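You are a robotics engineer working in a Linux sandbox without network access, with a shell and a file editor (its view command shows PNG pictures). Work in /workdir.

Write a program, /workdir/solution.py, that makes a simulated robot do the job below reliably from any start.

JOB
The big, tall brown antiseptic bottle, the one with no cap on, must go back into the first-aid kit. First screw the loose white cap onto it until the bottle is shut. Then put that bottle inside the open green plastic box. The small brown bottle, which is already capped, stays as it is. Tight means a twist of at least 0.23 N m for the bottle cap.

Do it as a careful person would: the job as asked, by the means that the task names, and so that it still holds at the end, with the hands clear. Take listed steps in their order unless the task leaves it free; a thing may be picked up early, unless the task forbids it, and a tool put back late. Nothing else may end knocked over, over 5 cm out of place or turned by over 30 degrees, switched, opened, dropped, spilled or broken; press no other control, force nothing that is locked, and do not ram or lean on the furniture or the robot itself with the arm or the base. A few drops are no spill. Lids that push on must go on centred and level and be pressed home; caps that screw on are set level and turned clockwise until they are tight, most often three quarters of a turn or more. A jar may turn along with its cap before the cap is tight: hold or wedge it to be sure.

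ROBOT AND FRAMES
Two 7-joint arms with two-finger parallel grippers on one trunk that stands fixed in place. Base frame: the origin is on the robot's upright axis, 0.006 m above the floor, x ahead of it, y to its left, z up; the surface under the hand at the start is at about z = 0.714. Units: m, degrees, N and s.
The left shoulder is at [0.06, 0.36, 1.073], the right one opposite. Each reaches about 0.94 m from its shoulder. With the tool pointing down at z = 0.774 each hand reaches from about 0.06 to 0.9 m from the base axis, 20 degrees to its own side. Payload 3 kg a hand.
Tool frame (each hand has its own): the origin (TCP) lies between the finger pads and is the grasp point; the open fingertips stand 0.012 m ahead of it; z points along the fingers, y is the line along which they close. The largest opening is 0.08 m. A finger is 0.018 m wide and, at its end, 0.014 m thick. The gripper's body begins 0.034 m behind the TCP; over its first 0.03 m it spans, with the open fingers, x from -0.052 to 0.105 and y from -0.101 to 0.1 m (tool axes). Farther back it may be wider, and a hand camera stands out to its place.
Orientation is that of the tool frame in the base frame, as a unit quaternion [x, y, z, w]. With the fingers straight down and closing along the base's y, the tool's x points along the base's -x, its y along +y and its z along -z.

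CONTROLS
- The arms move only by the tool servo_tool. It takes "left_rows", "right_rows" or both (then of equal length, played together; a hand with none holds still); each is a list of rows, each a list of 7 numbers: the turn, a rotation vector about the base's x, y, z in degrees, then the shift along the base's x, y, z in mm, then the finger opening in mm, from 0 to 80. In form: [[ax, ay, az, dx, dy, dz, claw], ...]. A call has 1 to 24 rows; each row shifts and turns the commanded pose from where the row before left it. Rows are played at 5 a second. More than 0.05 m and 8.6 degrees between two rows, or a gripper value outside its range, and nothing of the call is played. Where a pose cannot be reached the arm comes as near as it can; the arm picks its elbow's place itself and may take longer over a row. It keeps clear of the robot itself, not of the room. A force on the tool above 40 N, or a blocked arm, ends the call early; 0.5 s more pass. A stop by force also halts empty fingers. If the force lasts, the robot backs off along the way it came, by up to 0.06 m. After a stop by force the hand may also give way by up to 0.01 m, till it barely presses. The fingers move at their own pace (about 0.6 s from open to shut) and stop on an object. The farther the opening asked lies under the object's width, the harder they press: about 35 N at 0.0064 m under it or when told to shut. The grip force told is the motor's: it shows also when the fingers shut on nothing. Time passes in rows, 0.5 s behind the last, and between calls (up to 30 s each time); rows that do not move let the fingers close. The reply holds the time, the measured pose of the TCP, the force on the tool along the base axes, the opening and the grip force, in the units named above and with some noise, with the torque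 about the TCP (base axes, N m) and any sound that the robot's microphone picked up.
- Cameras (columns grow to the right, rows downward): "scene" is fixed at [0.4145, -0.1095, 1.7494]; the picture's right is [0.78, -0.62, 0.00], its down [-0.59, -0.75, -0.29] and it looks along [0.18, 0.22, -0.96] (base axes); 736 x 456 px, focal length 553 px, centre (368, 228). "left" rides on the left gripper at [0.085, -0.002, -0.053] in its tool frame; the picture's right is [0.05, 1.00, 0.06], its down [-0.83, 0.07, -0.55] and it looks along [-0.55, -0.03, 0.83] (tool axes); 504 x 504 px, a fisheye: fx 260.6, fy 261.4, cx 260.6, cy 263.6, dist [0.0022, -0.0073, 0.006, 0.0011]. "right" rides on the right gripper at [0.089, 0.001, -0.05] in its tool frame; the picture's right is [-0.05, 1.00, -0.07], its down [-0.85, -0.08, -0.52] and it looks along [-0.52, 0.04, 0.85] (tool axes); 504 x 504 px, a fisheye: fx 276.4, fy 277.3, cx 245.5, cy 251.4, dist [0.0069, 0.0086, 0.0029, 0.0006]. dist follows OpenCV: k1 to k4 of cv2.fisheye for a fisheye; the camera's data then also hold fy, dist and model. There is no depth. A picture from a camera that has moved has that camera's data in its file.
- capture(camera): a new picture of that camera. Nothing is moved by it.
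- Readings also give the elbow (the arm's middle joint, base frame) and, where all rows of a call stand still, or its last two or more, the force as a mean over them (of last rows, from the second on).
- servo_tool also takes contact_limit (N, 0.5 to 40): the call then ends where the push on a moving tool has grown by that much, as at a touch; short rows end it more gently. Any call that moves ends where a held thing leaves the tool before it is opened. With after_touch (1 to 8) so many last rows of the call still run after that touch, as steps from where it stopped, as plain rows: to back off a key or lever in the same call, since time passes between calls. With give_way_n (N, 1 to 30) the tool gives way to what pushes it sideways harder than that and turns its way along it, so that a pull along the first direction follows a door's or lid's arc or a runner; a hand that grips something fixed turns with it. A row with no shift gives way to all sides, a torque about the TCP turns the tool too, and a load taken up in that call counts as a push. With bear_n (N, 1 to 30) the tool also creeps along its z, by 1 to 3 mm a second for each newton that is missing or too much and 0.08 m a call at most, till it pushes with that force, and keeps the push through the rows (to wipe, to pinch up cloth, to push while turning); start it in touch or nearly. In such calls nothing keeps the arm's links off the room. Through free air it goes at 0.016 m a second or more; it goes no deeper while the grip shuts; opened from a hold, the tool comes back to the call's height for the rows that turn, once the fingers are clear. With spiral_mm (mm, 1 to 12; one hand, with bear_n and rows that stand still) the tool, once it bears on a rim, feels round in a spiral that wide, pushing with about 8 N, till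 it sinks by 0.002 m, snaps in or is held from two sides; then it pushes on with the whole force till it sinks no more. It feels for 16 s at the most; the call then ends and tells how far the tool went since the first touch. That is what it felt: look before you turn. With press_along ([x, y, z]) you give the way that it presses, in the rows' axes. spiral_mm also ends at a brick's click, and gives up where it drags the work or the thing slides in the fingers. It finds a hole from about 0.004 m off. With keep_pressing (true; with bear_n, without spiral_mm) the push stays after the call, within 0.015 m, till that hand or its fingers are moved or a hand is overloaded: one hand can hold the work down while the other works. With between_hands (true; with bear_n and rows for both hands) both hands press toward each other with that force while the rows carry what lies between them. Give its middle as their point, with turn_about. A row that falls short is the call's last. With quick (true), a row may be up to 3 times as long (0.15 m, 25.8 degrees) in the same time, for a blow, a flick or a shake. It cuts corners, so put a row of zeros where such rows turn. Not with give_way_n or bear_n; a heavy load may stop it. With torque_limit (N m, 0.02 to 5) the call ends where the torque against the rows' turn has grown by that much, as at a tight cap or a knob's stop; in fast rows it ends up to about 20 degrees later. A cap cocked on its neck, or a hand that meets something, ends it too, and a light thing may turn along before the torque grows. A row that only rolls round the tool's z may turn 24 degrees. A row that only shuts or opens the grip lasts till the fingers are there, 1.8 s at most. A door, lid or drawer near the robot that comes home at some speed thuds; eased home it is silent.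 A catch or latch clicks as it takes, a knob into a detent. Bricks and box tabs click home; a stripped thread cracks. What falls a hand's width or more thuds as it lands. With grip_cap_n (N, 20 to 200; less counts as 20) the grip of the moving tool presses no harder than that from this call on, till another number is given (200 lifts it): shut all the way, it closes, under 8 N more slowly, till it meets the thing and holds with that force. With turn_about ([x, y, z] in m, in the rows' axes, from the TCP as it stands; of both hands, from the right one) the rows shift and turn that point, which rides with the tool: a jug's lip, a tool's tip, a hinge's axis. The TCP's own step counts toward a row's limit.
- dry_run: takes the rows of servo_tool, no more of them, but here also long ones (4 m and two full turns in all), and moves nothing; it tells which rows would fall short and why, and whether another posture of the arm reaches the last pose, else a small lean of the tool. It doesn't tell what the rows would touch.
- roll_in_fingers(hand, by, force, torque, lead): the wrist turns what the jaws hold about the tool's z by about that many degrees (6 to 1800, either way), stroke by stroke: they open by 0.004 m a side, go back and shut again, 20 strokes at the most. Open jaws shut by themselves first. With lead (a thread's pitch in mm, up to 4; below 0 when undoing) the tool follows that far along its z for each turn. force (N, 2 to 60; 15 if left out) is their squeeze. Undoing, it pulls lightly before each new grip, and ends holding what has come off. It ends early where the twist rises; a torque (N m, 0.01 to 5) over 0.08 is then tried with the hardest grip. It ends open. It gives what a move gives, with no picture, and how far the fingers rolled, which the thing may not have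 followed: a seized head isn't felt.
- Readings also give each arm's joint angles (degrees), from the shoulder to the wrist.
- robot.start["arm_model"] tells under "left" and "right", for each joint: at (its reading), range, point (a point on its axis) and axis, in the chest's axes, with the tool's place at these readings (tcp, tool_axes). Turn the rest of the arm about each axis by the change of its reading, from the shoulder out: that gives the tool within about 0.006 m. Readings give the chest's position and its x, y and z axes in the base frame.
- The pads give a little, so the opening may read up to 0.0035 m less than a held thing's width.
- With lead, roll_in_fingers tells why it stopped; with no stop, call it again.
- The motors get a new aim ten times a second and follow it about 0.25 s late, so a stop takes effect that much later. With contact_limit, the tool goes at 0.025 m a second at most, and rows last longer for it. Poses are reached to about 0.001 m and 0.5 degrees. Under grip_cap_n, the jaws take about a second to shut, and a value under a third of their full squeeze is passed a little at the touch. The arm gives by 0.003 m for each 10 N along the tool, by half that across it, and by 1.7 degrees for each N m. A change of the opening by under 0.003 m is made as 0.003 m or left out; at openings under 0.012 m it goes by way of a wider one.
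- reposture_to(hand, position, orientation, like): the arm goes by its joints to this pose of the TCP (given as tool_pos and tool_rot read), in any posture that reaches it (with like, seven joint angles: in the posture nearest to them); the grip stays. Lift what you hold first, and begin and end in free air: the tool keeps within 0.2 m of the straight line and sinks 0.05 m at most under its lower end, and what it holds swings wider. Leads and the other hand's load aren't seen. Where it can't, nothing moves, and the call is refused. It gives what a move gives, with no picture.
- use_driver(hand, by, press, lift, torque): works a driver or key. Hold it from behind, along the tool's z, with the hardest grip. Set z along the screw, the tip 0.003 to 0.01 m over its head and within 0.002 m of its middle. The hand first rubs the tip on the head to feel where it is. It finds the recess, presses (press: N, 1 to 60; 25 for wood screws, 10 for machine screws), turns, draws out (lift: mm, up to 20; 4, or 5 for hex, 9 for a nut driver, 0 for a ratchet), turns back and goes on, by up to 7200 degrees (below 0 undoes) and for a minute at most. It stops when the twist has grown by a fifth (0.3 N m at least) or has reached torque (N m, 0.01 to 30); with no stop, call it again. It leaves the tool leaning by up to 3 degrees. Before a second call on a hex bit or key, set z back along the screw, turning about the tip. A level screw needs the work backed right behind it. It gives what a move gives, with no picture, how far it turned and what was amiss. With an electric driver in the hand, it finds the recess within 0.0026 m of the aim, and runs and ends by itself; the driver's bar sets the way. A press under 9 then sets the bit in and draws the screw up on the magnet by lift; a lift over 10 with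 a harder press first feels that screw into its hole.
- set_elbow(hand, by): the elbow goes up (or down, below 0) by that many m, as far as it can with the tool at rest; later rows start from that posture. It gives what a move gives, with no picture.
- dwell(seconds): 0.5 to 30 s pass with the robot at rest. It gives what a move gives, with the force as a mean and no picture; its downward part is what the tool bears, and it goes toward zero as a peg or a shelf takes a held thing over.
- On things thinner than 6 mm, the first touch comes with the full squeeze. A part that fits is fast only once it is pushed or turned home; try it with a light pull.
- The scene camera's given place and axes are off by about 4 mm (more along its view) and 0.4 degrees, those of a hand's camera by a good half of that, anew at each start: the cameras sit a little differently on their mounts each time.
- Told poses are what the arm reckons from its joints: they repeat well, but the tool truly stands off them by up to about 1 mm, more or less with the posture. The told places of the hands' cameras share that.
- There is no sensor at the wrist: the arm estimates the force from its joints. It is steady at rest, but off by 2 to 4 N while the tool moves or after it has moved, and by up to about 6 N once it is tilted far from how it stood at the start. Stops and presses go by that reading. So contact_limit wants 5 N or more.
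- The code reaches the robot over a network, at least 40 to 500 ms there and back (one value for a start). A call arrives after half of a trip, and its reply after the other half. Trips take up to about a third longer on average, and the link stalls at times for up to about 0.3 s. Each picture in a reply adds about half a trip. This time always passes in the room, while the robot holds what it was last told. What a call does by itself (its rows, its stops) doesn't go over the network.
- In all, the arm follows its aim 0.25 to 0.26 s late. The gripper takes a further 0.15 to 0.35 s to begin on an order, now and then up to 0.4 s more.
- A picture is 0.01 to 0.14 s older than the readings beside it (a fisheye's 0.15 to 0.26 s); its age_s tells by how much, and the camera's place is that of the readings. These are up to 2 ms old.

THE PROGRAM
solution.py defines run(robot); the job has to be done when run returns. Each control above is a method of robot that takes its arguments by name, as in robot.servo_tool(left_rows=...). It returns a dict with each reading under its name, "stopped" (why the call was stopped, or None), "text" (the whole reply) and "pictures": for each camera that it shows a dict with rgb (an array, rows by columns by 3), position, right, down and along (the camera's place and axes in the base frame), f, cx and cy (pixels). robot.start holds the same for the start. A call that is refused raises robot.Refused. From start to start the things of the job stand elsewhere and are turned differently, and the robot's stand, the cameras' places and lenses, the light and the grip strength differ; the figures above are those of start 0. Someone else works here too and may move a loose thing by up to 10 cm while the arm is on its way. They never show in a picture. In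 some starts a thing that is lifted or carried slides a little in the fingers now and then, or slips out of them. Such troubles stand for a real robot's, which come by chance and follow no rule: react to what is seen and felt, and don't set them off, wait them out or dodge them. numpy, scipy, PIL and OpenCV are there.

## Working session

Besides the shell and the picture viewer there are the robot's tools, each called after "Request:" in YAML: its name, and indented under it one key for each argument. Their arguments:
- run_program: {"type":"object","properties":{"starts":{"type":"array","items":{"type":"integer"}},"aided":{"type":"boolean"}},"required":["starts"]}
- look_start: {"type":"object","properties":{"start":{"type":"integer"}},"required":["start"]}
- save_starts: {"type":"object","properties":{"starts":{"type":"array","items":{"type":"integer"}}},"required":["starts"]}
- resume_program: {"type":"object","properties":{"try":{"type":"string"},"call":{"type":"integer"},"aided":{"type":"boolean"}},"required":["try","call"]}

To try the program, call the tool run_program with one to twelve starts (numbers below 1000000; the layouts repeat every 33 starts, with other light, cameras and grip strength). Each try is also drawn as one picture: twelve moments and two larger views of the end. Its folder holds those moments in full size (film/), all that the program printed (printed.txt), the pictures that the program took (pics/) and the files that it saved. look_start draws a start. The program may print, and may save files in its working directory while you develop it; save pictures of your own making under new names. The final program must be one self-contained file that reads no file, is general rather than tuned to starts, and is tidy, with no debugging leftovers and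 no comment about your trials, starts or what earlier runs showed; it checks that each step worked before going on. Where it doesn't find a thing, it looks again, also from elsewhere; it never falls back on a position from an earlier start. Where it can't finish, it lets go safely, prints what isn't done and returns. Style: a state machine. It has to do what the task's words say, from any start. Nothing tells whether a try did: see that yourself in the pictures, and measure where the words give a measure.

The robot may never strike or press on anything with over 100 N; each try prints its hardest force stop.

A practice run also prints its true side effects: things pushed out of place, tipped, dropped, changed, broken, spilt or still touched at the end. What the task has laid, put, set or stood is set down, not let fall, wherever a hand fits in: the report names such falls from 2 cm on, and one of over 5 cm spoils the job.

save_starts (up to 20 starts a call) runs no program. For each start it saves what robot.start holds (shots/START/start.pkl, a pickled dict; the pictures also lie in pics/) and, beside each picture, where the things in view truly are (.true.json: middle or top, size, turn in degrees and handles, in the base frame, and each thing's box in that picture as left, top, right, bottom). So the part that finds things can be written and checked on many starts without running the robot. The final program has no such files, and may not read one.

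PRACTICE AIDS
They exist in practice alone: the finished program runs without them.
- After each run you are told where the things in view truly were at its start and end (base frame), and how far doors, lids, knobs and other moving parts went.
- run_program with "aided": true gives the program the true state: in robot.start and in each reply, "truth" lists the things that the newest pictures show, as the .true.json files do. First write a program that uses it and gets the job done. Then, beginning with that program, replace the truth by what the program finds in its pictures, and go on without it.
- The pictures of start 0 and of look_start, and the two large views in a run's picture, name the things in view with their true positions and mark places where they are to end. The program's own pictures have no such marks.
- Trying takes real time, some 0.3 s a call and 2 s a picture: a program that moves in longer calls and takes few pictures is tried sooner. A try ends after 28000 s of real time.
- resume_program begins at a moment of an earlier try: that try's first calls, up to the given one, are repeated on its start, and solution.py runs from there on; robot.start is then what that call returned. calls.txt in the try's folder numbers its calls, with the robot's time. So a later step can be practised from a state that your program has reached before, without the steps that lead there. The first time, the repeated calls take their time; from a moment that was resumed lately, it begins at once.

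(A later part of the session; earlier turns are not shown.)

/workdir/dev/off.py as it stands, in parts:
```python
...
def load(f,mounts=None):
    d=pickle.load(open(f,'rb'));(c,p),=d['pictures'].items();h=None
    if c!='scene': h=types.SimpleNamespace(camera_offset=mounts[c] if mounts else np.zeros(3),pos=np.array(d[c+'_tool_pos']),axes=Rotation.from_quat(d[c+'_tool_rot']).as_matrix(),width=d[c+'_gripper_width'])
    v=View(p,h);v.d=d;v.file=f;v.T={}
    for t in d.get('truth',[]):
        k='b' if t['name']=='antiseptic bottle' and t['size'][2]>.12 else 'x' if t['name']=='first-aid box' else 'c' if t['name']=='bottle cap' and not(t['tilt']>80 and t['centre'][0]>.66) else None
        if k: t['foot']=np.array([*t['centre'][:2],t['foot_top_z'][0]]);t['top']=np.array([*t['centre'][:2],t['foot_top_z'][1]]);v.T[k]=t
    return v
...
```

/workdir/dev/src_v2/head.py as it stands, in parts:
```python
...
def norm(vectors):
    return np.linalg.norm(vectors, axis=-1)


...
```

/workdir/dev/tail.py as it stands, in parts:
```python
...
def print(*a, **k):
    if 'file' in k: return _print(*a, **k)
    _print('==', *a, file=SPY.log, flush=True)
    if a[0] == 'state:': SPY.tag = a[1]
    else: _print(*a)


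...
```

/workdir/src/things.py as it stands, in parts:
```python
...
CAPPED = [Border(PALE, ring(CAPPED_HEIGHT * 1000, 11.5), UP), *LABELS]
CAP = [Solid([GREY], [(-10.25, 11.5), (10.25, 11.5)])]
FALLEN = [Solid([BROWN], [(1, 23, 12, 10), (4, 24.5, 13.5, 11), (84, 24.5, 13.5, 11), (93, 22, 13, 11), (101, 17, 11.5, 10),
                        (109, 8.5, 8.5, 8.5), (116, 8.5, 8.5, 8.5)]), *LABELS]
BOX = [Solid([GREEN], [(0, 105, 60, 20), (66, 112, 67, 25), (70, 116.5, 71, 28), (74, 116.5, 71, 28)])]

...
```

```bash
cd /workdir && sed -n 290,560p src/job.py; cat dev/spy.py dev/tail.py dev/off.py dev/ed.py dev/st.sh
```

```text
    def can_be_tipped(self, thing):
        return apart(thing.origin, self.spare_spot) < 0.08 and (not thing.lying or abs(wrap(bearing(thing.axis) - TIPPING)) < 50)

    def cap_at_hand(self):
        place = self.cap.origin
        return self.cap.upright and place[1] > self.work_spot[1] + 0.13 and self.clears_box(Pose(place, self.left.mid_azimuth))

    def choose_spots(self):
        """Chooses a bare spot in reach of both hands for the bottle, and a spare one beside it."""
        if self.bottle.upright:
            self.table = self.bottle.origin[2]
        wanted = self.above((0.45, np.clip(self.box.origin[1] - 0.17, -0.2, -0.08)), 0)
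        self.work_spot = bare_table(self.views, wanted, self.bottle.origin)
        self.spare_spot = self.work_spot + heading(90) * 0.21
        note('spots', wanted, self.work_spot)
        return self.plan

    # ------------------------------------------------------------ states that put right what has fallen

    def clear_cap(self):
        """Decides how to get at a cap that is not at hand: the bottle may have to stand aside first."""
        def has_room(place):
            return min(apart(place, self.cap.origin), apart(place, self.spare_spot)) > ELBOW_ROOM

        if has_room(self.bottle.origin):
            return self.tip_cap if self.can_be_tipped(self.cap) and not self.cap.upright else self.fetch_cap
        places = self.work_spot + np.outer(np.arange(0, 0.5, 0.02), heading(-90))
        self.next_stand = next(place for place in places if has_room(place + heading(90) * 0.01) and has_room(place - heading(90) * 0.01))
        return self.stand_bottle

    def fetch_cap(self):
        if not self.fetch(self.cap, self.cap.origin + UP * 0.005, LOWEST_LEANING, CAP_WIDTH - 0.001, 4, CAP_FORCE):
            return self.give_up("the cap lies where no hand gets at it")
        return self.check_cap

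    def tip_cap(self):
        """Tips the cap over its edge, from its top onto its side or from its side onto its rim."""
        hand = self.make_way(self.left)
        grip = Pose(self.above(self.cap.origin, LOWEST_LEANING), bearing(self.cap.axis) if self.cap.lying else TIPPING, -20)
        rest = Pose(self.above(self.spare_spot, LOWEST_LEANING + 0.001), TIPPING, 50)
        if self.approach(hand, grip) and hand.pick_up(grip, CAP_WIDTH, CAP_FORCE):
            hand.set_down(rest if hand.carry(rest, 0.02) else grip)
            self.cap.origin = hand.let_go_at
        return self.check_cap

    def fetch_bottle(self):
        """Takes the lying bottle by its body or, where that fails, by one of its ends."""
        bottle, (depth, breadth), (_, height, top_width) = self.bottle, lying_size(self.bottle), self.bottle_top()
        holds = [(bottle.origin + bottle.axis * along + UP * 0.002, width)
                 for along, width in ((BODY_MIDDLE, breadth), (height - 0.011, top_width), (0.015, breadth))]
        place, width = min(holds, key=lambda hold: self.misses(hold[0], bearing(bottle.axis)))
        if not self.fetch(bottle, place, depth / 2 + 0.002, width, 2, 200):
            return self.give_up("the bottle lies where no hand gets at it")
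        self.overview()
        return self.find_bottle

    def raise_bottle(self):
        """Takes the lying bottle by its top and swings it up about the edge of its foot."""
        hand, way = self.make_way(self.left), bearing(self.bottle.axis)
        _, height, width = self.bottle_top()
        edge = self.above(self.bottle.origin, 0)
        grip = Pose(edge + heading(way) * (height - 0.011) + UP * (lying_size(self.bottle)[0] / 2 + 0.002), way, -20)
        arm = (grip.pos - edge) @ grip.axes
        arc = [Pose(edge + attitude(way, lean) @ arm, way, lean) for lean in range(-5, 71, 15)]
        if self.approach(hand, grip) and hand.pick_up(grip, width):
            hand.set_down(arc[-1] if all(hand.move(*pose.raised(0.002)) for pose in arc) else grip)
        return self.check_bottle

    # ------------------------------------------------------------ states that do the job

    def stand_bottle(self):
        """Stands the bottle on its next place with a narrow side toward the right hand."""
        disc, height, width = self.bottle_top()
        top, yaw = self.bottle.origin + UP * height, self.bottle.yaw
        move = self.choose_move(top - UP * 0.009, self.above(self.next_stand, height - 0.009), (yaw, yaw + 180), wrap(90 - yaw, 180))
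        if not move:
            return self.give_up("the bottle is out of reach")
        hand, grip, rest = move
        self.approach(hand, grip)
        seen = sight(self.look(hand), disc, top)
        unmoved = apart(seen.origin, top) < 0.005 if seen else grip.lean > 0
        if unmoved and hand.pick_up(grip, width):
            arrived = hand.carry(rest, 0.025)
            peek(hand)
            hand.set_down(rest if arrived else grip)
            self.bottle.origin = hand.let_go_at
        return self.check_bottle

    def hold_bottle(self):
        """The right hand takes the bottle's body from the side, its camera underneath, while the left one watches."""
        hand, foot = self.right, self.bottle.origin
        azimuth = 270 + wrap(self.bottle.yaw - 90, 180)
        grip = Pose(foot + heading(azimuth) * 0.014 + UP * 0.078, azimuth, -60)
        self.make_way(self.left).travel(self.above(foot, CLEAR), self.left.mid_azimuth, over=self.table + CLEAR)
        hand.move(*grip.backed(0.07).raised(0.1))
        hand.move(*grip.backed(0.07))
        seen = sight(self.look(self.left), MOUTH, foot + UP * BOTTLE_HEIGHT)
        if not seen or apart(seen.origin, foot) > 0.006 or not hand.pick_up(grip, BODY_WIDTH):
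            hand.park()
            return self.check_bottle
        hand.move(*grip.raised(0.002))
        hand.move(*grip.raised(-0.0015))
        hand.taken_at, self.holding = None, True
        return self.measure_mouth

    def measure_mouth(self):
        self.mouth, _ = self.study(self.left, MOUTH, self.above(self.bottle.origin, BOTTLE_HEIGHT))
        return self.check_bottle if self.mouth is None else self.pick_cap

    def pick_cap(self):
        hand = self.left
        top = self.spot(hand, CAP_TOP, self.above(self.cap.origin, CAP_HEIGHT))
        if top is None:
            return self.check_cap
        self.cap.origin = top - UP * CAP_HEIGHT / 2
        self.cap_top = self.study(hand, CAP_TOP, top)[0] if self.cap_at_hand() else None
        if self.cap_top is None:
            return self.check_cap
        grip = Pose(self.cap_top + UP * (LOWEST - CAP_HEIGHT), hand.mid_azimuth)
        hand.claw = 50.0
        hand.settle(*grip)
        if not hand.pick_up(grip, CAP_WIDTH, CAP_FORCE):
            return self.check_cap
        hand.taken_at = Pose(hand.pos, hand.azimuth)
        return self.seat_cap

    def seat_cap(self):
        """Lowers the cap over the neck. The fingers open only once it has gone down over it."""
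        hand, grip = self.left, self.left.taken_at
        seat = grip._replace(pos=self.mouth + UP * (SEATED_HEIGHT - BOTTLE_HEIGHT) + (grip.pos - self.cap_top) * [0, 1, 1])
        hover = seat.raised(0.055)
        if (hand.move([*grip.pos[:2], hover.pos[2]], step=0.025) and hand.move(*hover, step=0.025)
                and hand.settle(*seat.raised(0.032), within=0.0003)):
            level = seat.pos[2] + slide_in_fingers(self.look(hand), hand.pos + UP * (CAP_HEIGHT / 2 - LOWEST))
            hand.move(*seat.raised(-0.001), step=0.002, contact_limit=6)
            note('seat', (hand.pos - seat.pos) * 1000, hand.force, (level - seat.pos[2]) * 1000)
            if hand.pos[2] > level + 0.004 and hand.width > 0.008:
                hand.press(10, spiral_mm=3)
                note('spiral', (hand.pos - seat.pos) * 1000, hand.force)
            peek(hand)
            if hand.pos[2] < level + 0.007 or hand.width < 0.008:
                hand.let_go()
                return self.check_seat
            hand.move(*hover, step=0.01)
        hand.set_down(grip)
        self.cap.origin = hand.let_go_at
        return self.check_seat if apart(self.cap.origin, self.mouth) < 0.02 else self.check_cap

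    def check_seat(self):
        for _ in range(2):
            self.cap_top, _ = self.study(self.left, CAP_TOP, self.mouth + UP * (SEATED_HEIGHT - BOTTLE_HEIGHT))
            if self.cap_top is not None:
                note('on neck', (self.cap_top - self.mouth) * 1000)
                return self.screw_cap
        self.cap.origin = self.mouth
        return self.check_cap

    def screw_cap(self):
        """Turns the cap stroke by stroke until it is clearly tight. The grip grows while the pads slip short of that."""
        lowest, twists = self.mouth[2] + CAPPED_HEIGHT - BOTTLE_HEIGHT, np.zeros(0)
        while len(twists) < 14 and np.sum(np.maximum(twists - TIGHT, 0)) < 4 * TWIST_NOISE:
            height = max(self.cap_top[2] - 0.0005 * len(twists), lowest)
            slips = int(np.sum(np.abs(twists - TIGHT) < 2 * TWIST_NOISE))
            twists = np.append(twists, self.stroke(height, 64 - len(twists), CAP_FORCE + min(12, 4 * slips)))
        self.left.let_go()
        print(f"The cap took a twist of {twists.max():.2f} N m.")
        return self.check_shut if twists.max() > TIGHT else self.check_seat

    def check_shut(self):
        """A cap that is tight but stands high is cocked on its thread: it is turned back and screwed on anew."""
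        top, _ = self.study(self.left, CAP_TOP, self.cap_top)
        if top is None:
            return self.check_seat
        note('shut', (top - self.mouth) * 1000)
        self.shut = top[2] - self.mouth[2] < CAPPED_HEIGHT - BOTTLE_HEIGHT + 0.0018
        if self.shut:
            self.release()
            return self.choose_berth
        for _ in range(3):
            self.stroke(top[2], -60, CAP_FORCE + 15)
        self.left.let_go()
        return self.check_seat

    def choose_berth(self):
        """Looks into the box for a bare part of its floor."""
        hand, azimuth = self.make_way(self.left), bearing(self.box.origin - LEFT_SHOULDER)
        lookout = self.above(self.box.origin, 0.21) - heading(azimuth) * 0.1 + heading(azimuth + 90) * 0.03
        hand.travel(lookout, azimuth, 40, over=self.table + CLEAR)
        view = self.look(hand)
        box = sight_box(view, self.above(self.box.origin, 0), self.box.axes)
        if not box:
            return self.find_box
        self.box, self.berth = box, bare_floor(view, box)
        note('berth', (self.berth - box.origin) @ box.axes)
        return self.pick_bottle

    def pick_bottle(self):
        """Takes the bottle by its cap, so that it will stand lengthwise in the box."""
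        hand, top = self.left, self.above(self.bottle.origin, CAPPED_HEIGHT)
        for lean, swing in CARRYING:
            self.stow = Pose(self.berth + UP * (CAPPED_HEIGHT - 0.013), bearing(self.berth - LEFT_SHOULDER) + swing, lean)
            grip = Pose(top - UP * 0.01, self.stow.azimuth + 90 + wrap(self.bottle.yaw - self.box.yaw - 90, 180), lean)
            if hand.reaches(grip.backed(0.08).raised(0.045), grip.raised(OVER_RIM), self.stow.raised(OVER_RIM), self.stow):
                break
        else:
            return self.give_up("the box is out of reach")
        note('carrying', lean, swing)
        self.approach(hand, grip.backed(0.01).raised(0.01))
        seen = sight(self.look(hand), CAP_TOP, top)
        if seen and apart(seen.origin, top) < 0.008 and hand.pick_up(grip._replace(pos=seen.origin - UP * 0.01), CAP_WIDTH):
            return self.stow_bottle
        return self.check_bottle

    def stow_bottle(self):
        hand, grip, rest = self.left, self.left.taken_at, self.stow
        arrived = hand.carry(rest, OVER_RIM)
        box = sight_box(self.look(hand), self.box.origin, self.box.axes) if arrived else None
        if box and apart(box.origin, self.box.origin) < 0.012:
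            hand.set_down(rest)
            return self.check_stowed
        hand.set_down(grip)
        self.bottle.origin = hand.let_go_at
        return self.check_bottle

    def check_stowed(self):
        hand = self.left
        hand.move(hand.goal + UP * 0.03)
        seen = sight(self.look(hand), CAP_TOP, self.berth + UP * CAPPED_HEIGHT)
        hand.move(hand.goal - heading(hand.azimuth) * 0.1 + UP * 0.05)
        if seen and apart(seen.origin, self.berth) < 0.03:
            return self.finish
        self.overview()
        return self.find_bottle

    def finish(self):
        self.left.park()
        self.right.park()
        print("Done: the bottle is shut and in the box.")

    def give_up(self, reason):
        print(f"Stopped, as {reason}. Not done:", "" if self.shut else "the bottle is not shut;", "the bottle is not seen in the box.")
        try:
            for hand in (self.left, self.right):
                if hand.taken_at:
                    hand.set_down(hand.taken_at)
            if self.holding:
                self.left.let_go()
                self.release()
            self.left.park()
            self.right.park()
        except self.robot.Refused as refusal:
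            print("The hands could not be cleared:", refusal)


def run(robot):
    Job(robot).run()


import pickle, time
class Spy:
    """Development wrapper: logs every call and keeps every picture with its readings."""
    def __init__(s, robot):
        s.r = robot; s.start = robot.start; s.Refused = robot.Refused; s.last = dict(robot.start); s.n = 0; s.k = 0; s.tag = ''
        s.log = open('log.txt', 'w')
    def __getattr__(s, name):
        def f(**k):
            r = getattr(s.r, name)(**k); s.k += 1
            s.last.update({a: b for a, b in r.items() if a != 'pictures'})
            if name == 'dry_run': print(s.k, 'dry', list(k), r['text'][:300].replace('\n', ' '), file=s.log, flush=True)
            elif name == 'capture':
                s.n += 1; pickle.dump({**s.last, **r}, open(f"snap{s.n:02d}_{k['camera']}_{s.tag}.pkl", 'wb'))
                T = [(t['name'][:3], t['centre'], t['yaw'], t['tilt']) for t in r.get('truth', []) if t['name'] == 'bottle cap' and t['centre'][0] < .66 or t['name'] == 'antiseptic bottle' and t['size'][2] > .12]
                print(s.k, 'capture', s.n, k['camera'], s.tag, T, file=s.log, flush=True)
            else:
                h = k.get('hand') or ('left' if 'left_rows' in k else 'right'); l = s.last; o = 'left' if h == 'right' else 'right'
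                extra = [x[:150] for x in r['text'].split('\n') if not x.startswith(('t:', 'left_', 'right_', 'chest', 'left joints', 'right joints'))]
                print(s.k, l['t'], name[:5], h[0], {a[:7]: b for a, b in k.items() if np.isscalar(b) and a != 'hand'}, l[h + '_tool_pos'], 'F', l[h + '_wrist_force'], 'Tz', l[h + '_torque'][2], l[o + '_torque'][2], 'w', l[h + '_gripper_width'], l[h + '_grip_force'], 'q', [int(x) for x in l[h + '_joint angles']], extra or '', file=s.log, flush=True)
            return r
        return f


def note(*a):
    t = ' '.join(x if isinstance(x, str) else str(np.round(np.array(x, float), 4).tolist()) for x in a)
    print('   ##', t, file=SPY.log, flush=True)


def peek(hand):
    SPY.capture(camera=hand.name)


_print = print
def print(*a, **k):
    if 'file' in k: return _print(*a, **k)
    _print('==', *a, file=SPY.log, flush=True)
    if a[0] == 'state:': SPY.tag = a[1]
    else: _print(*a)


def run(robot):
    global SPY
    SPY = Spy(robot)
    Job(SPY).run()
import pickle,glob,sys,time,types
exec(open('/workdir/src/head.py').read()+open('/workdir/src/vision.py').read()+open('/workdir/src/things.py').read())
note=lambda *a:None
np.set_printoptions(precision=1,suppress=True,linewidth=200)
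def load(f,mounts=None):
    d=pickle.load(open(f,'rb'));(c,p),=d['pictures'].items();h=None
    if c!='scene': h=types.SimpleNamespace(camera_offset=mounts[c] if mounts else np.zeros(3),pos=np.array(d[c+'_tool_pos']),axes=Rotation.from_quat(d[c+'_tool_rot']).as_matrix(),width=d[c+'_gripper_width'])
    v=View(p,h);v.d=d;v.file=f;v.T={}
    for t in d.get('truth',[]):
        k='b' if t['name']=='antiseptic bottle' and t['size'][2]>.12 else 'x' if t['name']=='first-aid box' else 'c' if t['name']=='bottle cap' and not(t['tilt']>80 and t['centre'][0]>.66) else None
        if k: t['foot']=np.array([*t['centre'][:2],t['foot_top_z'][0]]);t['top']=np.array([*t['centre'][:2],t['foot_top_z'][1]]);v.T[k]=t
    return v
def snaps(run,pat,mounts=None): return [load(f,mounts) for f in sorted(glob.glob(f'{run}/snap*{pat}.pkl'))]
def draw(v,things,size=300,pad=1.25):
    P=np.vstack([o[0] for t in things for o in t.outlines(v)]+[t.origin for t in things]);u,w,_=v.project(P);c=((u.max()+u.min())/2,(w.max()+w.min())/2);h=max(np.ptp(u),np.ptp(w))/2*pad+4;k=size/2/h
    M=np.float32([[k,0,size/2-k*c[0]],[0,k,size/2-k*c[1]]]);im=cv2.warpAffine((255*(np.asarray(v.lens['rgb'])/255)**.7).astype(np.uint8),M,(size,size),flags=cv2.INTER_CUBIC)
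    for a,b,s in zip(u,w,v.sees(P)): cv2.circle(im,(int(round(k*(a-c[0])+size/2)),int(round(k*(b-c[1])+size/2))),1,(0,255,255) if s else (255,0,255),-1)
    return im
def sheet(ims,cols,out='/tmp/a.png'):
    ims=list(ims)+[ims[0]*0]*(-len(ims)%cols);cv2.imwrite(out,np.vstack([np.hstack(ims[i:i+cols]) for i in range(0,len(ims),cols)])[...,::-1])
RUNS=sorted(glob.glob('/workdir/runs/012_*'))

def offsets(run):
    m={}
    for c in('left','right'):
        v=load(sorted(glob.glob(f'{run}/snap*_{c}_*.pkl'))[0]);v.hand=None
        t=Thing(PADS,v.tool_pos,v.tool_axes).search([v],.008,.008).fit([v],rise=.05,turn=.005,tilt=.005,scale=0);m[c]=(v.tool_pos-t.origin)@v.tool_axes
    return m
import json
def start_views(s):
    d=pickle.load(open(f'/workdir/shots/{s}/start.pkl','rb'));V=[];T={}
    for c,p in d['pictures'].items():
        h=None
        if c!='scene':
            h=types.SimpleNamespace(camera_offset=np.zeros(3),pos=np.array(d[c+'_tool_pos']),axes=Rotation.from_quat(d[c+'_tool_rot']).as_matrix(),width=.08);v=View(p)
            h.camera_offset=(h.pos-Thing(PADS,h.pos,h.axes).search([v],.008,.008).fit([v],rise=.05,scale=0).origin)@h.axes
        V.append(View(p,h))
    for f in glob.glob(f'/workdir/shots/{s}/pics/*.true.json'):
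        J=json.load(open(f));J=J if isinstance(J,list) else J.get('things',J)
        for t in J:
            k='b' if t['name']=='antiseptic bottle' and t['size'][2]>.12 else 'x' if t['name']=='first-aid box' else 'c' if t['name']=='bottle cap' and t['tilt']<45 else None
            if k: t['foot']=np.array([*t['centre'][:2],t['foot_top_z'][0]]);t['top']=np.array([*t['centre'][:2],t['foot_top_z'][1]]);T[k]=t
    return V,T
def surveys(starts=range(33)):
    for run in RUNS:
        V=snaps(run,'survey',offsets(run));T={}
        for v in V: T.update(v.T)
        yield run[-3:],V,T
    for s in starts: yield (s,*start_views(s))

import re
def stations(kind):
    for run in sorted(glob.glob('/workdir/runs/01[56]_*')):
        m=None
        tags=sorted({re.search(r'_([cb][a-z]+\d)_(\d+)_study',f).groups() for f in glob.glob(run+f'/snap*_{kind}*_study.pkl')})
        for tag,yaw in tags:
            m=m or offsets(run)
            S={k:[load(f,m) for f in sorted(glob.glob(f'{run}/snap*_{tag}_{yaw}_{k}.pkl'),key=lambda f:int(re.search(r'snap(\d+)',f)[1]))] for k in('over','spot','study')}
            A=sum(S.values(),[]);bx=[v.T['x'] for v in [load(f) for f in glob.glob(run+'/snap0[1-5]_*')] if 'x' in v.T][0]
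            T=[t for v in A for t in v.d['truth'] if (t['name']=='bottle cap' and t['centre'][0]<bx['centre'][0]-.11 if tag[0]=='c' else t['name']=='antiseptic bottle' and t['size'][2]>.12)]
            yield types.SimpleNamespace(name=run[-4:]+tag,run=run,m=m,yaw=int(yaw),t=T[0] if T else None,box=bx,table=bx['foot'][2]-.0005,**S)
def crop(v,p,r,size=120,cue=None):
    u,w,_=v.project(np.array(p));k=size/2/(r/v.pixel(np.array(p)))
    im=np.asarray(v.lens['rgb'],np.uint8)
    if cue is not None:
        m=v.tone@np.float32(cue);m=m-np.median(m[max(0,int(w)-40):int(w)+40,max(0,int(u)-40):int(u)+40]);im=np.dstack([np.clip(128+m*250,0,255).astype(np.uint8)]*3)
    return cv2.warpAffine(im,np.float32([[k,0,size/2-k*u],[0,k,size/2-k*w]]),(size,size),flags=cv2.INTER_CUBIC)

def area_of(V,box,table,beyond=-.05):
    near,far=.18,box.origin[0]+beyond
    A=Area(np.array([(near+far)/2,-.08,table]),(far-near)/2,.52,.004);A.open=table_top(V,A,box);return A
def first_views(run,m):
    V=[load(f,m) for f in sorted(glob.glob(run+'/snap0[345]_*'))]
    return V,green_box(V,Area(np.array([.65,0,.72]),.39,.51,.015))
def seq(run,m=None): return sorted(glob.glob(run+'/snap*'),key=lambda f:int(re.search(r'snap(\d+)',f)[1]))
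class F:
    def __init__(s,n): s.p=f'/workdir/src/{n}.py'
    def __enter__(s): s.t=open(s.p).read();return s
    def __exit__(s,e,*a):
        if not e: open(s.p,'w').write(s.t)
    def __call__(s,a,b):
        assert s.t.count(a)==1,(s.t.count(a),a)
        s.t=s.t.replace(a,b)
    def span(s,a,b,new):
        i=s.t.index(a);j=s.t.index(b,i) if b else len(s.t);s.t=s.t[:i]+new+s.t[j:]
#!/bin/bash
# one line per try: states, twists, seat, shut, stops
for r in "$@"; do echo -n "${r##*start}: "; python3 - $r/log.txt <<'P'
import sys,re
out=[];tw=[]
for l in open(sys.argv[1]):
    if l.startswith('== state:'):
        s=l.split()[2]
        if tw: out.append(str(tw).replace(' ',''));tw=[]
        if s not in('plan','prepare','find_table','choose_spots'): out.append(s)
    elif '## stroke' in l: tw.append(round(float(l.split()[2])*100))
    elif '## seat' in l: out.append('(z%.0f s%.0f)'%(float(re.findall(r'[-\d.]+',l)[2]),float(l.split()[-1])))
    elif '## shut' in l or '## on neck' in l: out.append('(%.1f)'%float(re.findall(r'[-\d.]+',l)[2]))
    elif '## carrying' in l and '40.0 0.0' not in l: out.append(l[5:].strip())
    elif 'left the tool' in l: out.append('DROP')
    elif 'out of reach' in l and ' dry ' not in l: out.append('REACH')
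    elif 'stopped in' in l and 'contact' not in l and 'spiral' not in l: out.append('STOP')
    elif 'heard' in l: out.append(re.search(r'heard: \w+',l)[0])
t=' '.join(out)
for a,b in(('find_box find_cap find_bottle','F'),('stand_bottle check_bottle','S'),('hold_bottle measure_mouth pick_cap','H'),('choose_berth pick_bottle stow_bottle check_stowed finish','END')): t=t.replace(a,b)
print(t)
P
done
```

```bash
cd /workdir && cp dev/src_v2/vision.py src/vision.py && sed -i 's/Solid(\[GREY\]/Solid(GREY/; s/Solid(\[BROWN\]/Solid(BROWN/; s/Solid(\[GREEN\]/Solid(GREEN/' src/things.py && diff -r src dev/src_v2 | grep -c '^[<>]'; ls runs | tail -60 | tr '\n' ' '; echo; dev/st.sh runs/022_*; grep -h "cap pose" runs/0{14,17,18,19,20,21,22}_*/log.txt | awk '{print}' | cut -c1-220 | tail -70
```

```text
30
013_start1002 013_start1010 014_start2000 014_start2001 014_start2002 014_start2003 014_start2004 014_start2005 014_start2006 014_start2007 014_start2008 014_start2009 014_start2010 014_start2011 015_start2001 015_start2002 015_start2005 015_start2007 015_start2009 015_start2010 016_start2004 016_start2005 016_start2007 016_start2008 016_start2011 017_start2000 017_start2001 017_start2009 018_start2002 018_start2003 018_start2004 018_start2005 018_start2006 018_start2010 019_start2006 019_start2010 019_start2012 019_start2013 019_start2014 019_start2015 019_start2016 019_start2017 019_start2018 019_start2019 019_start2020 019_start2021 020_start2010 021_start2010 022_start2022 022_start2023 022_start2024 022_start2025 022_start2026 022_start2027 022_start2028 022_start2029 022_start2030 022_start2031 022_start2032 022_start2033 
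2022: F S H seat_cap (z13 s1) check_seat (7.7) screw_cap [15,0,3,4,2,39] check_shut (4.0) choose_berth pick_bottle REACH stow_bottle check_stowed finish
2023: F S H seat_cap DROP check_cap H seat_cap (z12 s-2) check_seat (7.5) screw_cap [5,1,8,2,2,46] check_shut (3.6) END
2024: F stand_bottle DROP check_bottle stand_bottle DROP check_bottle S H seat_cap (z12 s0) check_seat (7.5) screw_cap [2,6,6,1,0,35,30] check_shut (3.5) END
2025: F S H seat_cap (z12 s0) check_seat (8.1) screw_cap [1,2,-3,-2,0,44] check_shut (4.6) END
2026: F S H seat_cap DROP check_cap clear_cap tip_cap check_cap clear_cap tip_cap check_cap H seat_cap DROP check_cap clear_cap fetch_cap check_cap clear_cap tip_cap check_cap H seat_cap (z-1 s0) check_seat (8.2) screw_cap [0,3,5,4,0,47] check_shut (3.9) END
2027: F clear_cap S clear_cap fetch_cap check_cap S H seat_cap (z-2 s-1) check_seat (7.8) screw_cap [0,-1,2,1,3,34,34] check_shut (3.8) choose_berth find_box find_box END
2028: F S S H seat_cap (z-1 s0) check_seat (7.5) screw_cap [2,1,2,2,0,30,38] check_shut (3.6) choose_berth pick_bottle REACH stow_bottle check_stowed finish
2029: F S H seat_cap DROP check_cap clear_cap fetch_cap check_cap clear_cap tip_cap check_cap H seat_cap (z-1 s1) check_seat (8.1) screw_cap [1,-7,-2,0,1,30,36] check_shut (4.0) END
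2030: F S H seat_cap (z-1 s0) check_seat (7.2) screw_cap [1,4,8,5,-3,39] check_shut (3.4) END
2031: F S H seat_cap (z-1 s0) check_seat (8.1) screw_cap [4,0,2,0,5,32,50] check_shut (4.3) choose_berth pick_bottle REACH stow_bottle check_stowed finish
2032: F S H seat_cap (z-1 s-0) check_seat (7.8) screw_cap [3,0,2,6,4,32,27,50] check_shut (3.9) END
2033: F S H seat_cap (z1 s0) check_seat (7.4) screw_cap [4,7,6,10,0,31,26,26,31] check_shut (4.2) END
   ## cap pose [0.5144, 0.1185, 0.7405] [0.0, 0.0, 1.0] [1.0, 0.9667, 1.0] -0.082 [0.6667, 0.6667, 0.6889, 0.6889, 0.7167, 0.7167, 0.9889, 0.9889]
   ## cap pose [0.5063, 0.1789, 0.7293] [0.0, 0.0, 1.0] [0.9833, 0.7667, 1.0] -0.0922 [0.6444, 0.6444, 0.6611, 0.6611, 0.6944, 0.6944, 0.9167, 0.9167]
   ## cap pose [0.5962, 0.0258, 0.7404] [0.0, 0.0, 1.0] [0.85, 0.95, 0.9833] -0.0838 [0.6167, 0.6167, 0.6389, 0.6389, 0.65, 0.65, 0.9278, 0.9278]
   ## cap pose [0.5177, 0.0831, 0.7389] [0.0, 0.0, 1.0] [0.7667, 0.8167, 0.8667] -0.0952 [0.65, 0.65, 0.6667, 0.6667, 0.6889, 0.6889, 0.8167, 0.8167]
   ## cap pose [0.5871, 0.0888, 0.7364] [0.0, 0.0, 1.0] [0.85, 0.85, 1.0] -0.0721 [0.5833, 0.5833, 0.6115, 0.6115, 0.6778, 0.6778, 0.9, 0.9]
   ## cap pose [0.6908, 0.1126, 0.7382] [0.9992, 0.0398, 0.0] [1.0, 0.6, 0.5] 0.2952 [0.0444, 0.05, 0.0556, 0.3389, 0.3944, 0.5278, 0.6167, 0.7]
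   ## cap pose [0.4418, 0.0805, 0.7376] [0.7258, 0.6879, 0.0] [0.6667, 1.0, 1.0] 0.065 [0.5389, 0.5389, 0.8333, 0.8333, 0.8833, 0.8833, 0.8889, 0.8889]
   ## cap pose [0.4458, 0.0689, 0.7353] [0.0, 0.0, 1.0] [0.7, 0.9333, 1.0] -0.0633 [0.6444, 0.6444, 0.65, 0.65, 0.6556, 0.6556, 0.8778, 0.8778]
   ## cap pose [0.5445, 0.119, 0.7382] [0.0, 0.0, 1.0] [0.8833, 0.8333, 0.9667] -0.092 [0.6556, 0.6556, 0.6722, 0.6722, 0.7222, 0.7222, 0.8944, 0.8944]
   ## cap pose [0.5733, -0.0244, 0.7262] [0.0, 0.0, 1.0] [0.9167, 0.9667, 1.0] -0.0961 [0.6722, 0.6722, 0.7111, 0.7111, 0.7611, 0.7611, 0.9611, 0.9611]
   ## cap pose [0.5604, 0.0115, 0.7218] [0.0, 0.0, 1.0] [0.9833, 0.9, 0.9333] -0.0517 [0.6722, 0.6722, 0.6833, 0.6833, 0.7222, 0.7222, 0.9389, 0.9389]
   ## cap pose [0.5099, 0.0961, 0.741] [0.0, 0.0, 1.0] [1.0, 0.9, 1.0] -0.0723 [0.6889, 0.6889, 0.6889, 0.6889, 0.6944, 0.6944, 0.9667, 0.9667]
   ## cap pose [0.5601, 0.0117, 0.722] [0.0, 0.0, 1.0] [1.0, 0.9167, 0.9333] -0.0968 [0.7389, 0.7389, 0.95, 0.95]
   ## cap pose [0.5097, 0.0962, 0.741] [0.0, 0.0, 1.0] [1.0, 0.8, 0.9] -0.0781 [0.6722, 0.6722, 0.9, 0.9]
   ## cap pose [0.5656, 0.1419, 0.7387] [0.0, 0.0, 1.0] [0.95, 0.95, 0.9833] -0.0695 [0.7167, 0.7167, 0.9611, 0.9611]
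   ## cap pose [0.5934, 0.1321, 0.7245] [0.0, 0.0, 1.0] [0.9167, 0.8833, 0.75] -0.0771 [0.7333, 0.7333, 0.85, 0.85]
   ## cap pose [0.5548, 0.1936, 0.7286] [0.0, 0.0, 1.0] [0.9667, 0.9333, 0.8333] -0.065 [0.6845, 0.6845, 0.9111, 0.9111]
   ## cap pose [0.4995, 0.063, 0.7379] [0.0, 0.0, 1.0] [0.8833, 1.0, 0.9833] -0.101 [0.7389, 0.7389, 0.9556, 0.9556]
   ## cap pose [0.5553, 0.0443, 0.7401] [0.0, 0.0, 1.0] [0.9833, 0.9, 0.9667] -0.1292 [0.7111, 0.7111, 0.95, 0.95]
   ## cap pose [0.5692, 0.1635, 0.7228] [0.0, 0.0, 1.0] [1.0, 0.7833, 1.0] -0.1089 [0.7056, 0.7056, 0.9278, 0.9278]
   ## cap pose [0.5345, 0.0789, 0.7282] [0.0, 0.0, 1.0] [1.0, 0.95, 0.65] -0.161 [0.6389, 0.6389, 0.8667, 0.8667]
   ## cap pose [0.5812, 0.1353, 0.7382] [0.0, 0.0, 1.0] [0.7833, 0.7, 0.9333] -0.1046 [0.6278, 0.6278, 0.8056, 0.8056]
   ## cap pose [0.5285, 0.075, 0.7318] [0.0, 0.0, 1.0] [0.9833, 1.0, 0.95] -0.0511 [0.7167, 0.7167, 0.9778, 0.9778]
   ## cap pose [0.5268, 0.0723, 0.7314] [0.0, 0.0, 1.0] [1.0, 0.9167, 1.0] -0.0719 [0.6833, 0.6833, 0.9722, 0.9722]
   ## cap pose [0.6375, 0.0963, 0.7314] [0.0, 0.0, 1.0] [0.9833, 0.6333, 0.45] -0.0411 [0.5778, 0.5849, 0.6148, 0.6889]
   ## cap pose [0.45, 0.0795, 0.7317] [0.0, 0.0, 1.0] [1.0, 1.0, 0.9833] -0.0992 [0.7389, 0.7389, 0.9944, 0.9944]
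   ## cap pose [0.5236, 0.1195, 0.7238] [0.0, 0.0, 1.0] [0.95, 0.9167, 0.9167] -0.0892 [0.7167, 0.7167, 0.9278, 0.9278]
   ## cap pose [0.5876, 0.0415, 0.7323] [0.0, 0.0, 1.0] [0.85, 0.8167, 0.9333] -0.1245 [0.7167, 0.7167, 0.8667, 0.8667]
   ## cap pose [0.5534, 0.0791, 0.7391] [0.0, 0.0, 1.0] [0.8, 0.75, 0.9667] -0.0656 [0.6056, 0.6056, 0.8389, 0.8389]
   ## cap pose [0.5546, 0.0806, 0.7389] [0.0, 0.0, 1.0] [0.95, 0.8667, 1.0] -0.0787 [0.7222, 0.7222, 0.9389, 0.9389]
   ## cap pose [0.5127, 0.1279, 0.7268] [0.0, 0.0, 1.0] [1.0, 0.7833, 1.0] -0.1034 [0.7167, 0.7167, 0.9278, 0.9278]
   ## cap pose [0.5545, 0.1144, 0.7302] [0.0, 0.0, 1.0] [0.9333, 0.8833, 0.8833] -0.096 [0.6556, 0.6556, 0.9, 0.9]
   ## cap pose [0.5691, 0.0663, 0.7391] [0.0, 0.0, 1.0] [0.8667, 0.9, 0.9667] -0.0749 [0.6944, 0.7, 0.9111, 0.9111]
   ## cap pose [0.4795, 0.0419, 0.7402] [-0.0, -0.0, -1.0] [0.4, 0.9667, 0.9] 0.9292 [0.5222, 0.5722, 0.5833, 0.7556]
   ## cap pose [0.4455, 0.0559, 0.7406] [0.7241, 0.6897, 0.0] [0.6167, 0.9333, 0.95] 0.0706 [0.7722, 0.7722, 0.8333, 0.8333]
   ## cap pose [0.449, 0.0562, 0.7396] [0.0, 0.0, 1.0] [0.7333, 1.0, 0.9833] -0.1183 [0.7222, 0.7222, 0.9056, 0.9056]
   ## cap pose [0.5301, 0.0829, 0.7411] [-0.9388, -0.3444, -0.0] [0.9, 0.9167, 0.9167] -0.0074 [0.6056, 0.6333, 0.9, 0.9111]
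   ## cap pose [0.4483, 0.0571, 0.7407] [0.0999, 0.995, 0.0] [0.7667, 0.9333, 0.9333] 0.0771 [0.7287, 0.7287, 0.8778, 0.8778]
   ## cap pose [0.4505, 0.0536, 0.7395] [0.0, 0.0, 1.0] [0.8, 0.9333, 0.9833] -0.1116 [0.7444, 0.7444, 0.9056, 0.9056]
   ## cap pose [0.5659, 0.0363, 0.7323] [0.0, 0.0, 1.0] [0.95, 0.85, 1.0] -0.0898 [0.7278, 0.7278, 0.9333, 0.9333]
   ## cap pose [0.4496, 0.1307, 0.7328] [0.0, 0.0, 1.0] [1.0, 1.0, 0.9167] -0.0948 [0.8, 0.8, 0.9722, 0.9722]
   ## cap pose [0.5477, 0.024, 0.723] [0.0, 0.0, 1.0] [0.95, 0.9167, 0.9] -0.1052 [0.7222, 0.7222, 0.9222, 0.9222]
   ## cap pose [0.5643, 0.0718, 0.7235] [0.0, 0.0, 1.0] [0.9833, 0.8833, 0.9833] -0.057 [0.6889, 0.6889, 0.95, 0.95]
   ## cap pose [0.4506, 0.0945, 0.7252] [0.9811, -0.1935, 0.0] [0.8, 1.0, 0.9833] 0.0594 [0.5722, 0.65, 0.9278, 0.9278]
   ## cap pose [0.45, 0.0575, 0.7249] [0.7144, 0.6997, 0.0] [0.9833, 0.9, 1.0] 0.0821 [0.9167, 0.9167, 0.9611, 0.9611]
   ## cap pose [0.4437, 0.0558, 0.7237] [0.0, 0.0, 1.0] [0.8833, 0.95, 1.0] -0.0602 [0.6944, 0.6944, 0.9444, 0.9444]
   ## cap pose [0.5993, 0.1574, 0.7391] [0.0, 0.0, 1.0] [0.9833, 0.7333, 0.9167] -0.0947 [0.7056, 0.7056, 0.8778, 0.8778]
   ## cap pose [0.5876, 0.0355, 0.7368] [0.0, 0.0, 1.0] [1.0, 0.9, 0.9667] -0.093 [0.7889, 0.7889, 0.9556, 0.9556]
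   ## cap pose [0.5465, 0.076, 0.7255] [0.0, 0.0, 1.0] [0.9667, 0.75, 0.95] -0.0876 [0.6833, 0.6833, 0.8889, 0.8889]
   ## cap pose [0.514, 0.1181, 0.7408] [0.0, 0.0, 1.0] [1.0, 0.9833, 1.0] -0.0937 [0.75, 0.75, 0.9944, 0.9944]
```

```bash
cd /workdir && for f in src/*.py; do grep -vE '^\s*(note|peek)\(' $f | awk -v f=$f 'length>120 {print f": "length": "$0}'; done
```

```text
src/arms.py: 122:         return "every row is in reach" in self.robot.dry_run(**{self.name + "_rows": [row for row, _, _ in rows]})["text"]
src/arms.py: 124:             if abs(self.width * 1000 - self.claw) < 2 or (self.claw == 0 and self.readings[self.name + "_grip_force"] > 10):
src/arms.py: 134:         return self.move(*self.taken_at.raised(lift), step=min(0.025, lift / 4)) and self.move(*rest.raised(lift), step=0.008, turn=4)
src/job.py: 126: CARRYING = ((40, 0), (30, 0), (40, -12), (50, 0), (30, 12), (20, 0), (50, -15))   # lean and swing; a lean lengthens the reach
src/job.py: 129:                 state = state() if visits[state] <= 12 or state == self.plan else self.give_up(f"{state.__name__} keeps failing")
src/job.py: 129:         self.views = [self.look(self.left), self.look(self.right), View(self.robot.capture(camera="scene")["pictures"]["scene"])]
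src/job.py: 137:         return thing.origin if thing.support.min() > 0.5 and thing.support.mean() > 0.72 and abs(thing.scale - 1) < 0.12 else None, views
src/job.py: 127:                 abs(pose.azimuth - hand.mid_azimuth) / 180 + pose.lean / 20 + 3 * apart(pose.pos, hand.rest) for pose in poses)
src/job.py: 123:             passes_bottle = self.bottle.upright and apart(np.linspace(grip.pos, rest.pos), self.bottle.origin).min() < 0.15
src/job.py: 121:             pads = Thing(PADS, hand.pos, hand.axes).search([view], 0.008, 0.008).fit([view], 0.05, 0.005, 0.005, scale=0)
src/job.py: 129:         return apart(thing.origin, self.spare_spot) < 0.08 and (not thing.lying or abs(wrap(bearing(thing.axis) - TIPPING)) < 50)
src/job.py: 127:         return self.cap.upright and place[1] > self.work_spot[1] + 0.13 and self.clears_box(Pose(place, self.left.mid_azimuth))
src/job.py: 138:         self.next_stand = next(place for place in places if has_room(place + heading(90) * 0.01) and has_room(place - heading(90) * 0.01))
src/job.py: 124:         grip = Pose(self.above(self.cap.origin, LOWEST_LEANING), bearing(self.cap.axis) if self.cap.lying else TIPPING, -20)
src/job.py: 133:         move = self.choose_move(top - UP * 0.009, self.above(self.next_stand, height - 0.009), (yaw, yaw + 180), wrap(90 - yaw, 180))
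src/job.py: 123:         seat = grip._replace(pos=self.mouth + UP * (SEATED_HEIGHT - BOTTLE_HEIGHT) + (grip.pos - self.cap_top) * [0, 1, 1])
src/job.py: 121:         """Turns the cap stroke by stroke until it is clearly tight. The grip grows while the pads slip short of that."""
src/job.py: 122:             self.stow = Pose(self.berth + UP * (CAPPED_HEIGHT - 0.013), bearing(self.berth - LEFT_SHOULDER) + swing, lean)
src/job.py: 123:             if hand.reaches(grip.backed(0.08).raised(0.045), grip.raised(OVER_RIM), self.stow.raised(OVER_RIM), self.stow):
src/job.py: 124:         if seen and apart(seen.origin, top) < 0.008 and hand.pick_up(grip._replace(pos=seen.origin - UP * 0.01), CAP_WIDTH):
src/job.py: 135:         print(f"Stopped, as {reason}. Not done:", "" if self.shut else "the bottle is not shut;", "the bottle is not seen in the box.")
src/things.py: 122: FALLEN = [Solid(BROWN, [(1, 23, 12, 10), (4, 24.5, 13.5, 11), (84, 24.5, 13.5, 11), (93, 22, 13, 11), (101, 17, 11.5, 10),
src/things.py: 124:     return [top.origin for top in best_first(Thing(CAP_TOP, place + UP * CAP_HEIGHT).search(views, 0.009, 0.009, step=0.003)
src/things.py: 128:     options = [Thing(CAP, place, axes).search(views, 0.012, 0.012, (-15, 0, 15), 0.003).fit(views, rise=0.01, turn=0.2, scale=0)
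src/things.py: 132:     middle, rim = (np.median(view.sample(cap.origin + ring(end * 10.25, radius) @ cap.axes.T / 1000, DARK)) for radius in (5, 10.3))
src/things.py: 139:         return sum(np.tanh(10 * np.abs(view.sample(points - 0.0006 * normals, DARK) - view.sample(points + 0.0006 * normals, DARK))).mean()
src/things.py: 125:                 + np.clip(ndimage.maximum_filter(view.spots(tops, 0.008, 0.007, model[0].cue), 5), 0, 0.4) for view in views)
src/things.py: 130:     brown = np.median([view.sample(middles, BROWN) - np.median(view.sample(middles[area.open], BROWN)) for view in views], axis=0)
src/things.py: 124:                                  for way in range(0, 360, 15) for roll in (0, 90))[0] for place in area.peaks(score, 8))[:2]
src/things.py: 121:     found = [Thing(disc, place).search([view], 0.006).fit([view], scale=0.06) for place in [near, *area.peaks(score, 6)]]
src/things.py: 129:     return np.median([np.hypot(*(ndimage.gaussian_gradient_magnitude(view.sample(area.places, cue), 1) for cue in (PALE, GREEN)))
src/things.py: 126:     room = sum(ndimage.uniform_filter(bare * 1.0, (27 + 2 * margin, 15 + 2 * margin), mode="constant") for margin in range(6))
src/vision.py: 126:         path = np.vstack([np.linspace(a, b, 2 + int(norm(b - a) / 0.002))[:-1] for a, b in zip(path, path[1:])] + [path[-1:]])
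src/vision.py: 127:         self.points, self.first, self.second = (np.concatenate(pair).reshape(-1, 3) for pair in zip(level_edges, rising_edges))
src/vision.py: 126:                     at, gap = points[::2] + shifts, (normals * np.maximum(0.7 * step, 1.2 * view.pixel(points))[:, None])[::2]
src/vision.py: 121:                 step = np.linalg.solve((slopes.T * weights) @ slopes + np.eye(7), (slopes.T * weights) @ misses - change)
src/vision.py: 122:         """For each outline point: how it moves with the pose, how far its edge lies off (in pixels), and its contrast."""
src/vision.py: 130:         self.places = centre + lattice(*(np.arange(-reach, reach + step / 2, step) for reach in (reach_x, reach_y)), [0])[:, :, 0]
```

```bash
cd /workdir && python3 - <<'P'
import json,glob,numpy as np
for s in range(33):
    T={}
    for f in glob.glob(f'shots/{s}/pics/*.true.json'):
        J=json.load(open(f));J=J if isinstance(J,list) else J.get('things',J)
        for t in J:
            k='b' if t['name']=='antiseptic bottle' and t['size'][2]>.12 else 'x' if t['name']=='first-aid box' else 'c' if t['name']=='bottle cap' and t['tilt']<45 else None
            if k: T[k]=np.array(t['centre'][:2])
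    if len(T)<3: print(s,T);continue
    w=np.array([.45,np.clip(T['x'][1]-.17,-.2,-.08)])
    L=np.linspace(T['b'],w);d=np.linalg.norm(L-T['c'],axis=1)
    print(s,'b',T['b'].round(2),'c',T['c'].round(2),'x',T['x'].round(2),'w',w.round(2),'min',d.min().round(3),d.argmin(), 'bc',np.linalg.norm(T['b']-T['c']).round(2))
P
```

```text
0 b [0.47 0.05] c [0.59 0.13] x [0.86 0.1 ] w [ 0.45 -0.08] min 0.148 0 bc 0.15
1 b [0.61 0.27] c [0.56 0.19] x [0.84 0.18] w [ 0.45 -0.08] min 0.021 12 bc 0.09
2 b [ 0.46 -0.09] c [0.5  0.06] x [0.78 0.03] w [ 0.45 -0.14] min 0.159 0 bc 0.16
3 b [ 0.57 -0.06] c [0.56 0.04] x [0.82 0.02] w [ 0.45 -0.16] min 0.107 0 bc 0.11
4 b [ 0.71 -0.17] c [0.57 0.16] x [0.84 0.1 ] w [ 0.45 -0.08] min 0.268 42 bc 0.36
5 b [0.46 0.11] c [0.54 0.08] x [0.8  0.06] w [ 0.45 -0.11] min 0.081 7 bc 0.09
6 b [ 0.53 -0.2 ] c [0.58 0.14] x [0.85 0.12] w [ 0.45 -0.08] min 0.253 49 bc 0.34
7 b [ 0.45 -0.26] c [0.53 0.08] x [0.81 0.04] w [ 0.45 -0.13] min 0.221 49 bc 0.34
8 b [0.41 0.01] c [0.52 0.12] x [0.8  0.12] w [ 0.45 -0.08] min 0.156 0 bc 0.16
9 b [ 0.38 -0.04] c [0.59 0.04] x [ 0.84 -0.02] w [ 0.45 -0.2 ] min 0.216 2 bc 0.22
10 b [ 0.46 -0.27] c [0.55 0.08] x [0.82 0.01] w [ 0.45 -0.16] min 0.261 49 bc 0.36
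11 b [ 0.37 -0.22] c [0.51 0.13] x [0.78 0.07] w [ 0.45 -0.1 ] min 0.232 49 bc 0.38
12 b [ 0.41 -0.16] c [0.56 0.12] x [0.84 0.09] w [ 0.45 -0.08] min 0.224 49 bc 0.31
13 b [ 0.53 -0.23] c [0.57 0.07] x [0.84 0.02] w [ 0.45 -0.15] min 0.247 49 bc 0.3
14 b [0.49 0.08] c [0.57 0.04] x [ 0.83 -0.03] w [ 0.45 -0.2 ] min 0.084 6 bc 0.09
15 b [ 0.64 -0.07] c [0.55 0.02] x [ 0.8  -0.05] w [ 0.45 -0.2 ] min 0.129 6 bc 0.13
16 b [ 0.43 -0.23] c [0.56 0.07] x [0.82 0.02] w [ 0.45 -0.15] min 0.251 49 bc 0.33
17 b [0.63 0.1 ] c [0.6  0.16] x [0.86 0.12] w [ 0.45 -0.08] min 0.062 0 bc 0.06
18 b [ 0.62 -0.03] c [0.59 0.04] x [ 0.86 -0.03] w [ 0.45 -0.2 ] min 0.073 0 bc 0.07
19 b [0.53 0.14] c [0.55 0.08] x [0.82 0.06] w [ 0.45 -0.11] min 0.036 11 bc 0.07
20 b [0.37 0.1 ] c [0.51 0.12] x [0.78 0.09] w [ 0.45 -0.08] min 0.137 10 bc 0.14
21 b [ 0.6 -0. ] c [0.51 0.18] x [0.78 0.16] w [ 0.45 -0.08] min 0.207 2 bc 0.21
22 b [0.37 0.02] c [0.52 0.08] x [0.78 0.05] w [ 0.45 -0.12] min 0.161 8 bc 0.16
23 b [0.5  0.04] c [0.59 0.09] x [0.86 0.03] w [ 0.45 -0.14] min 0.097 0 bc 0.1
24 b [ 0.52 -0.24] c [0.55 0.12] x [0.81 0.08] w [ 0.45 -0.08] min 0.225 49 bc 0.36
25 b [ 0.46 -0.05] c [ 0.57 -0.02] x [ 0.84 -0.08] w [ 0.45 -0.2 ] min 0.114 0 bc 0.11
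26 b [ 0.3  -0.12] c [0.56 0.01] x [ 0.81 -0.06] w [ 0.45 -0.2 ] min 0.239 48 bc 0.29
27 b [ 0.69 -0.1 ] c [0.64 0.08] x [ 0.9 -0. ] w [ 0.45 -0.17] min 0.182 0 bc 0.18
28 b [ 0.66 -0.23] c [0.58 0.11] x [0.84 0.1 ] w [ 0.45 -0.08] min 0.226 49 bc 0.34
29 b [ 0.45 -0.29] c [0.6  0.03] x [ 0.85 -0.03] w [ 0.45 -0.2 ] min 0.266 49 bc 0.35
30 b [ 0.28 -0.01] c [0.51 0.1 ] x [0.77 0.06] w [ 0.45 -0.11] min 0.207 35 bc 0.25
31 b [ 0.45 -0.03] c [0.5  0.12] x [0.77 0.09] w [ 0.45 -0.08] min 0.164 0 bc 0.16
32 b [ 0.33 -0.03] c [0.57 0.14] x [0.82 0.12] w [ 0.45 -0.08] min 0.251 49 bc 0.29
```

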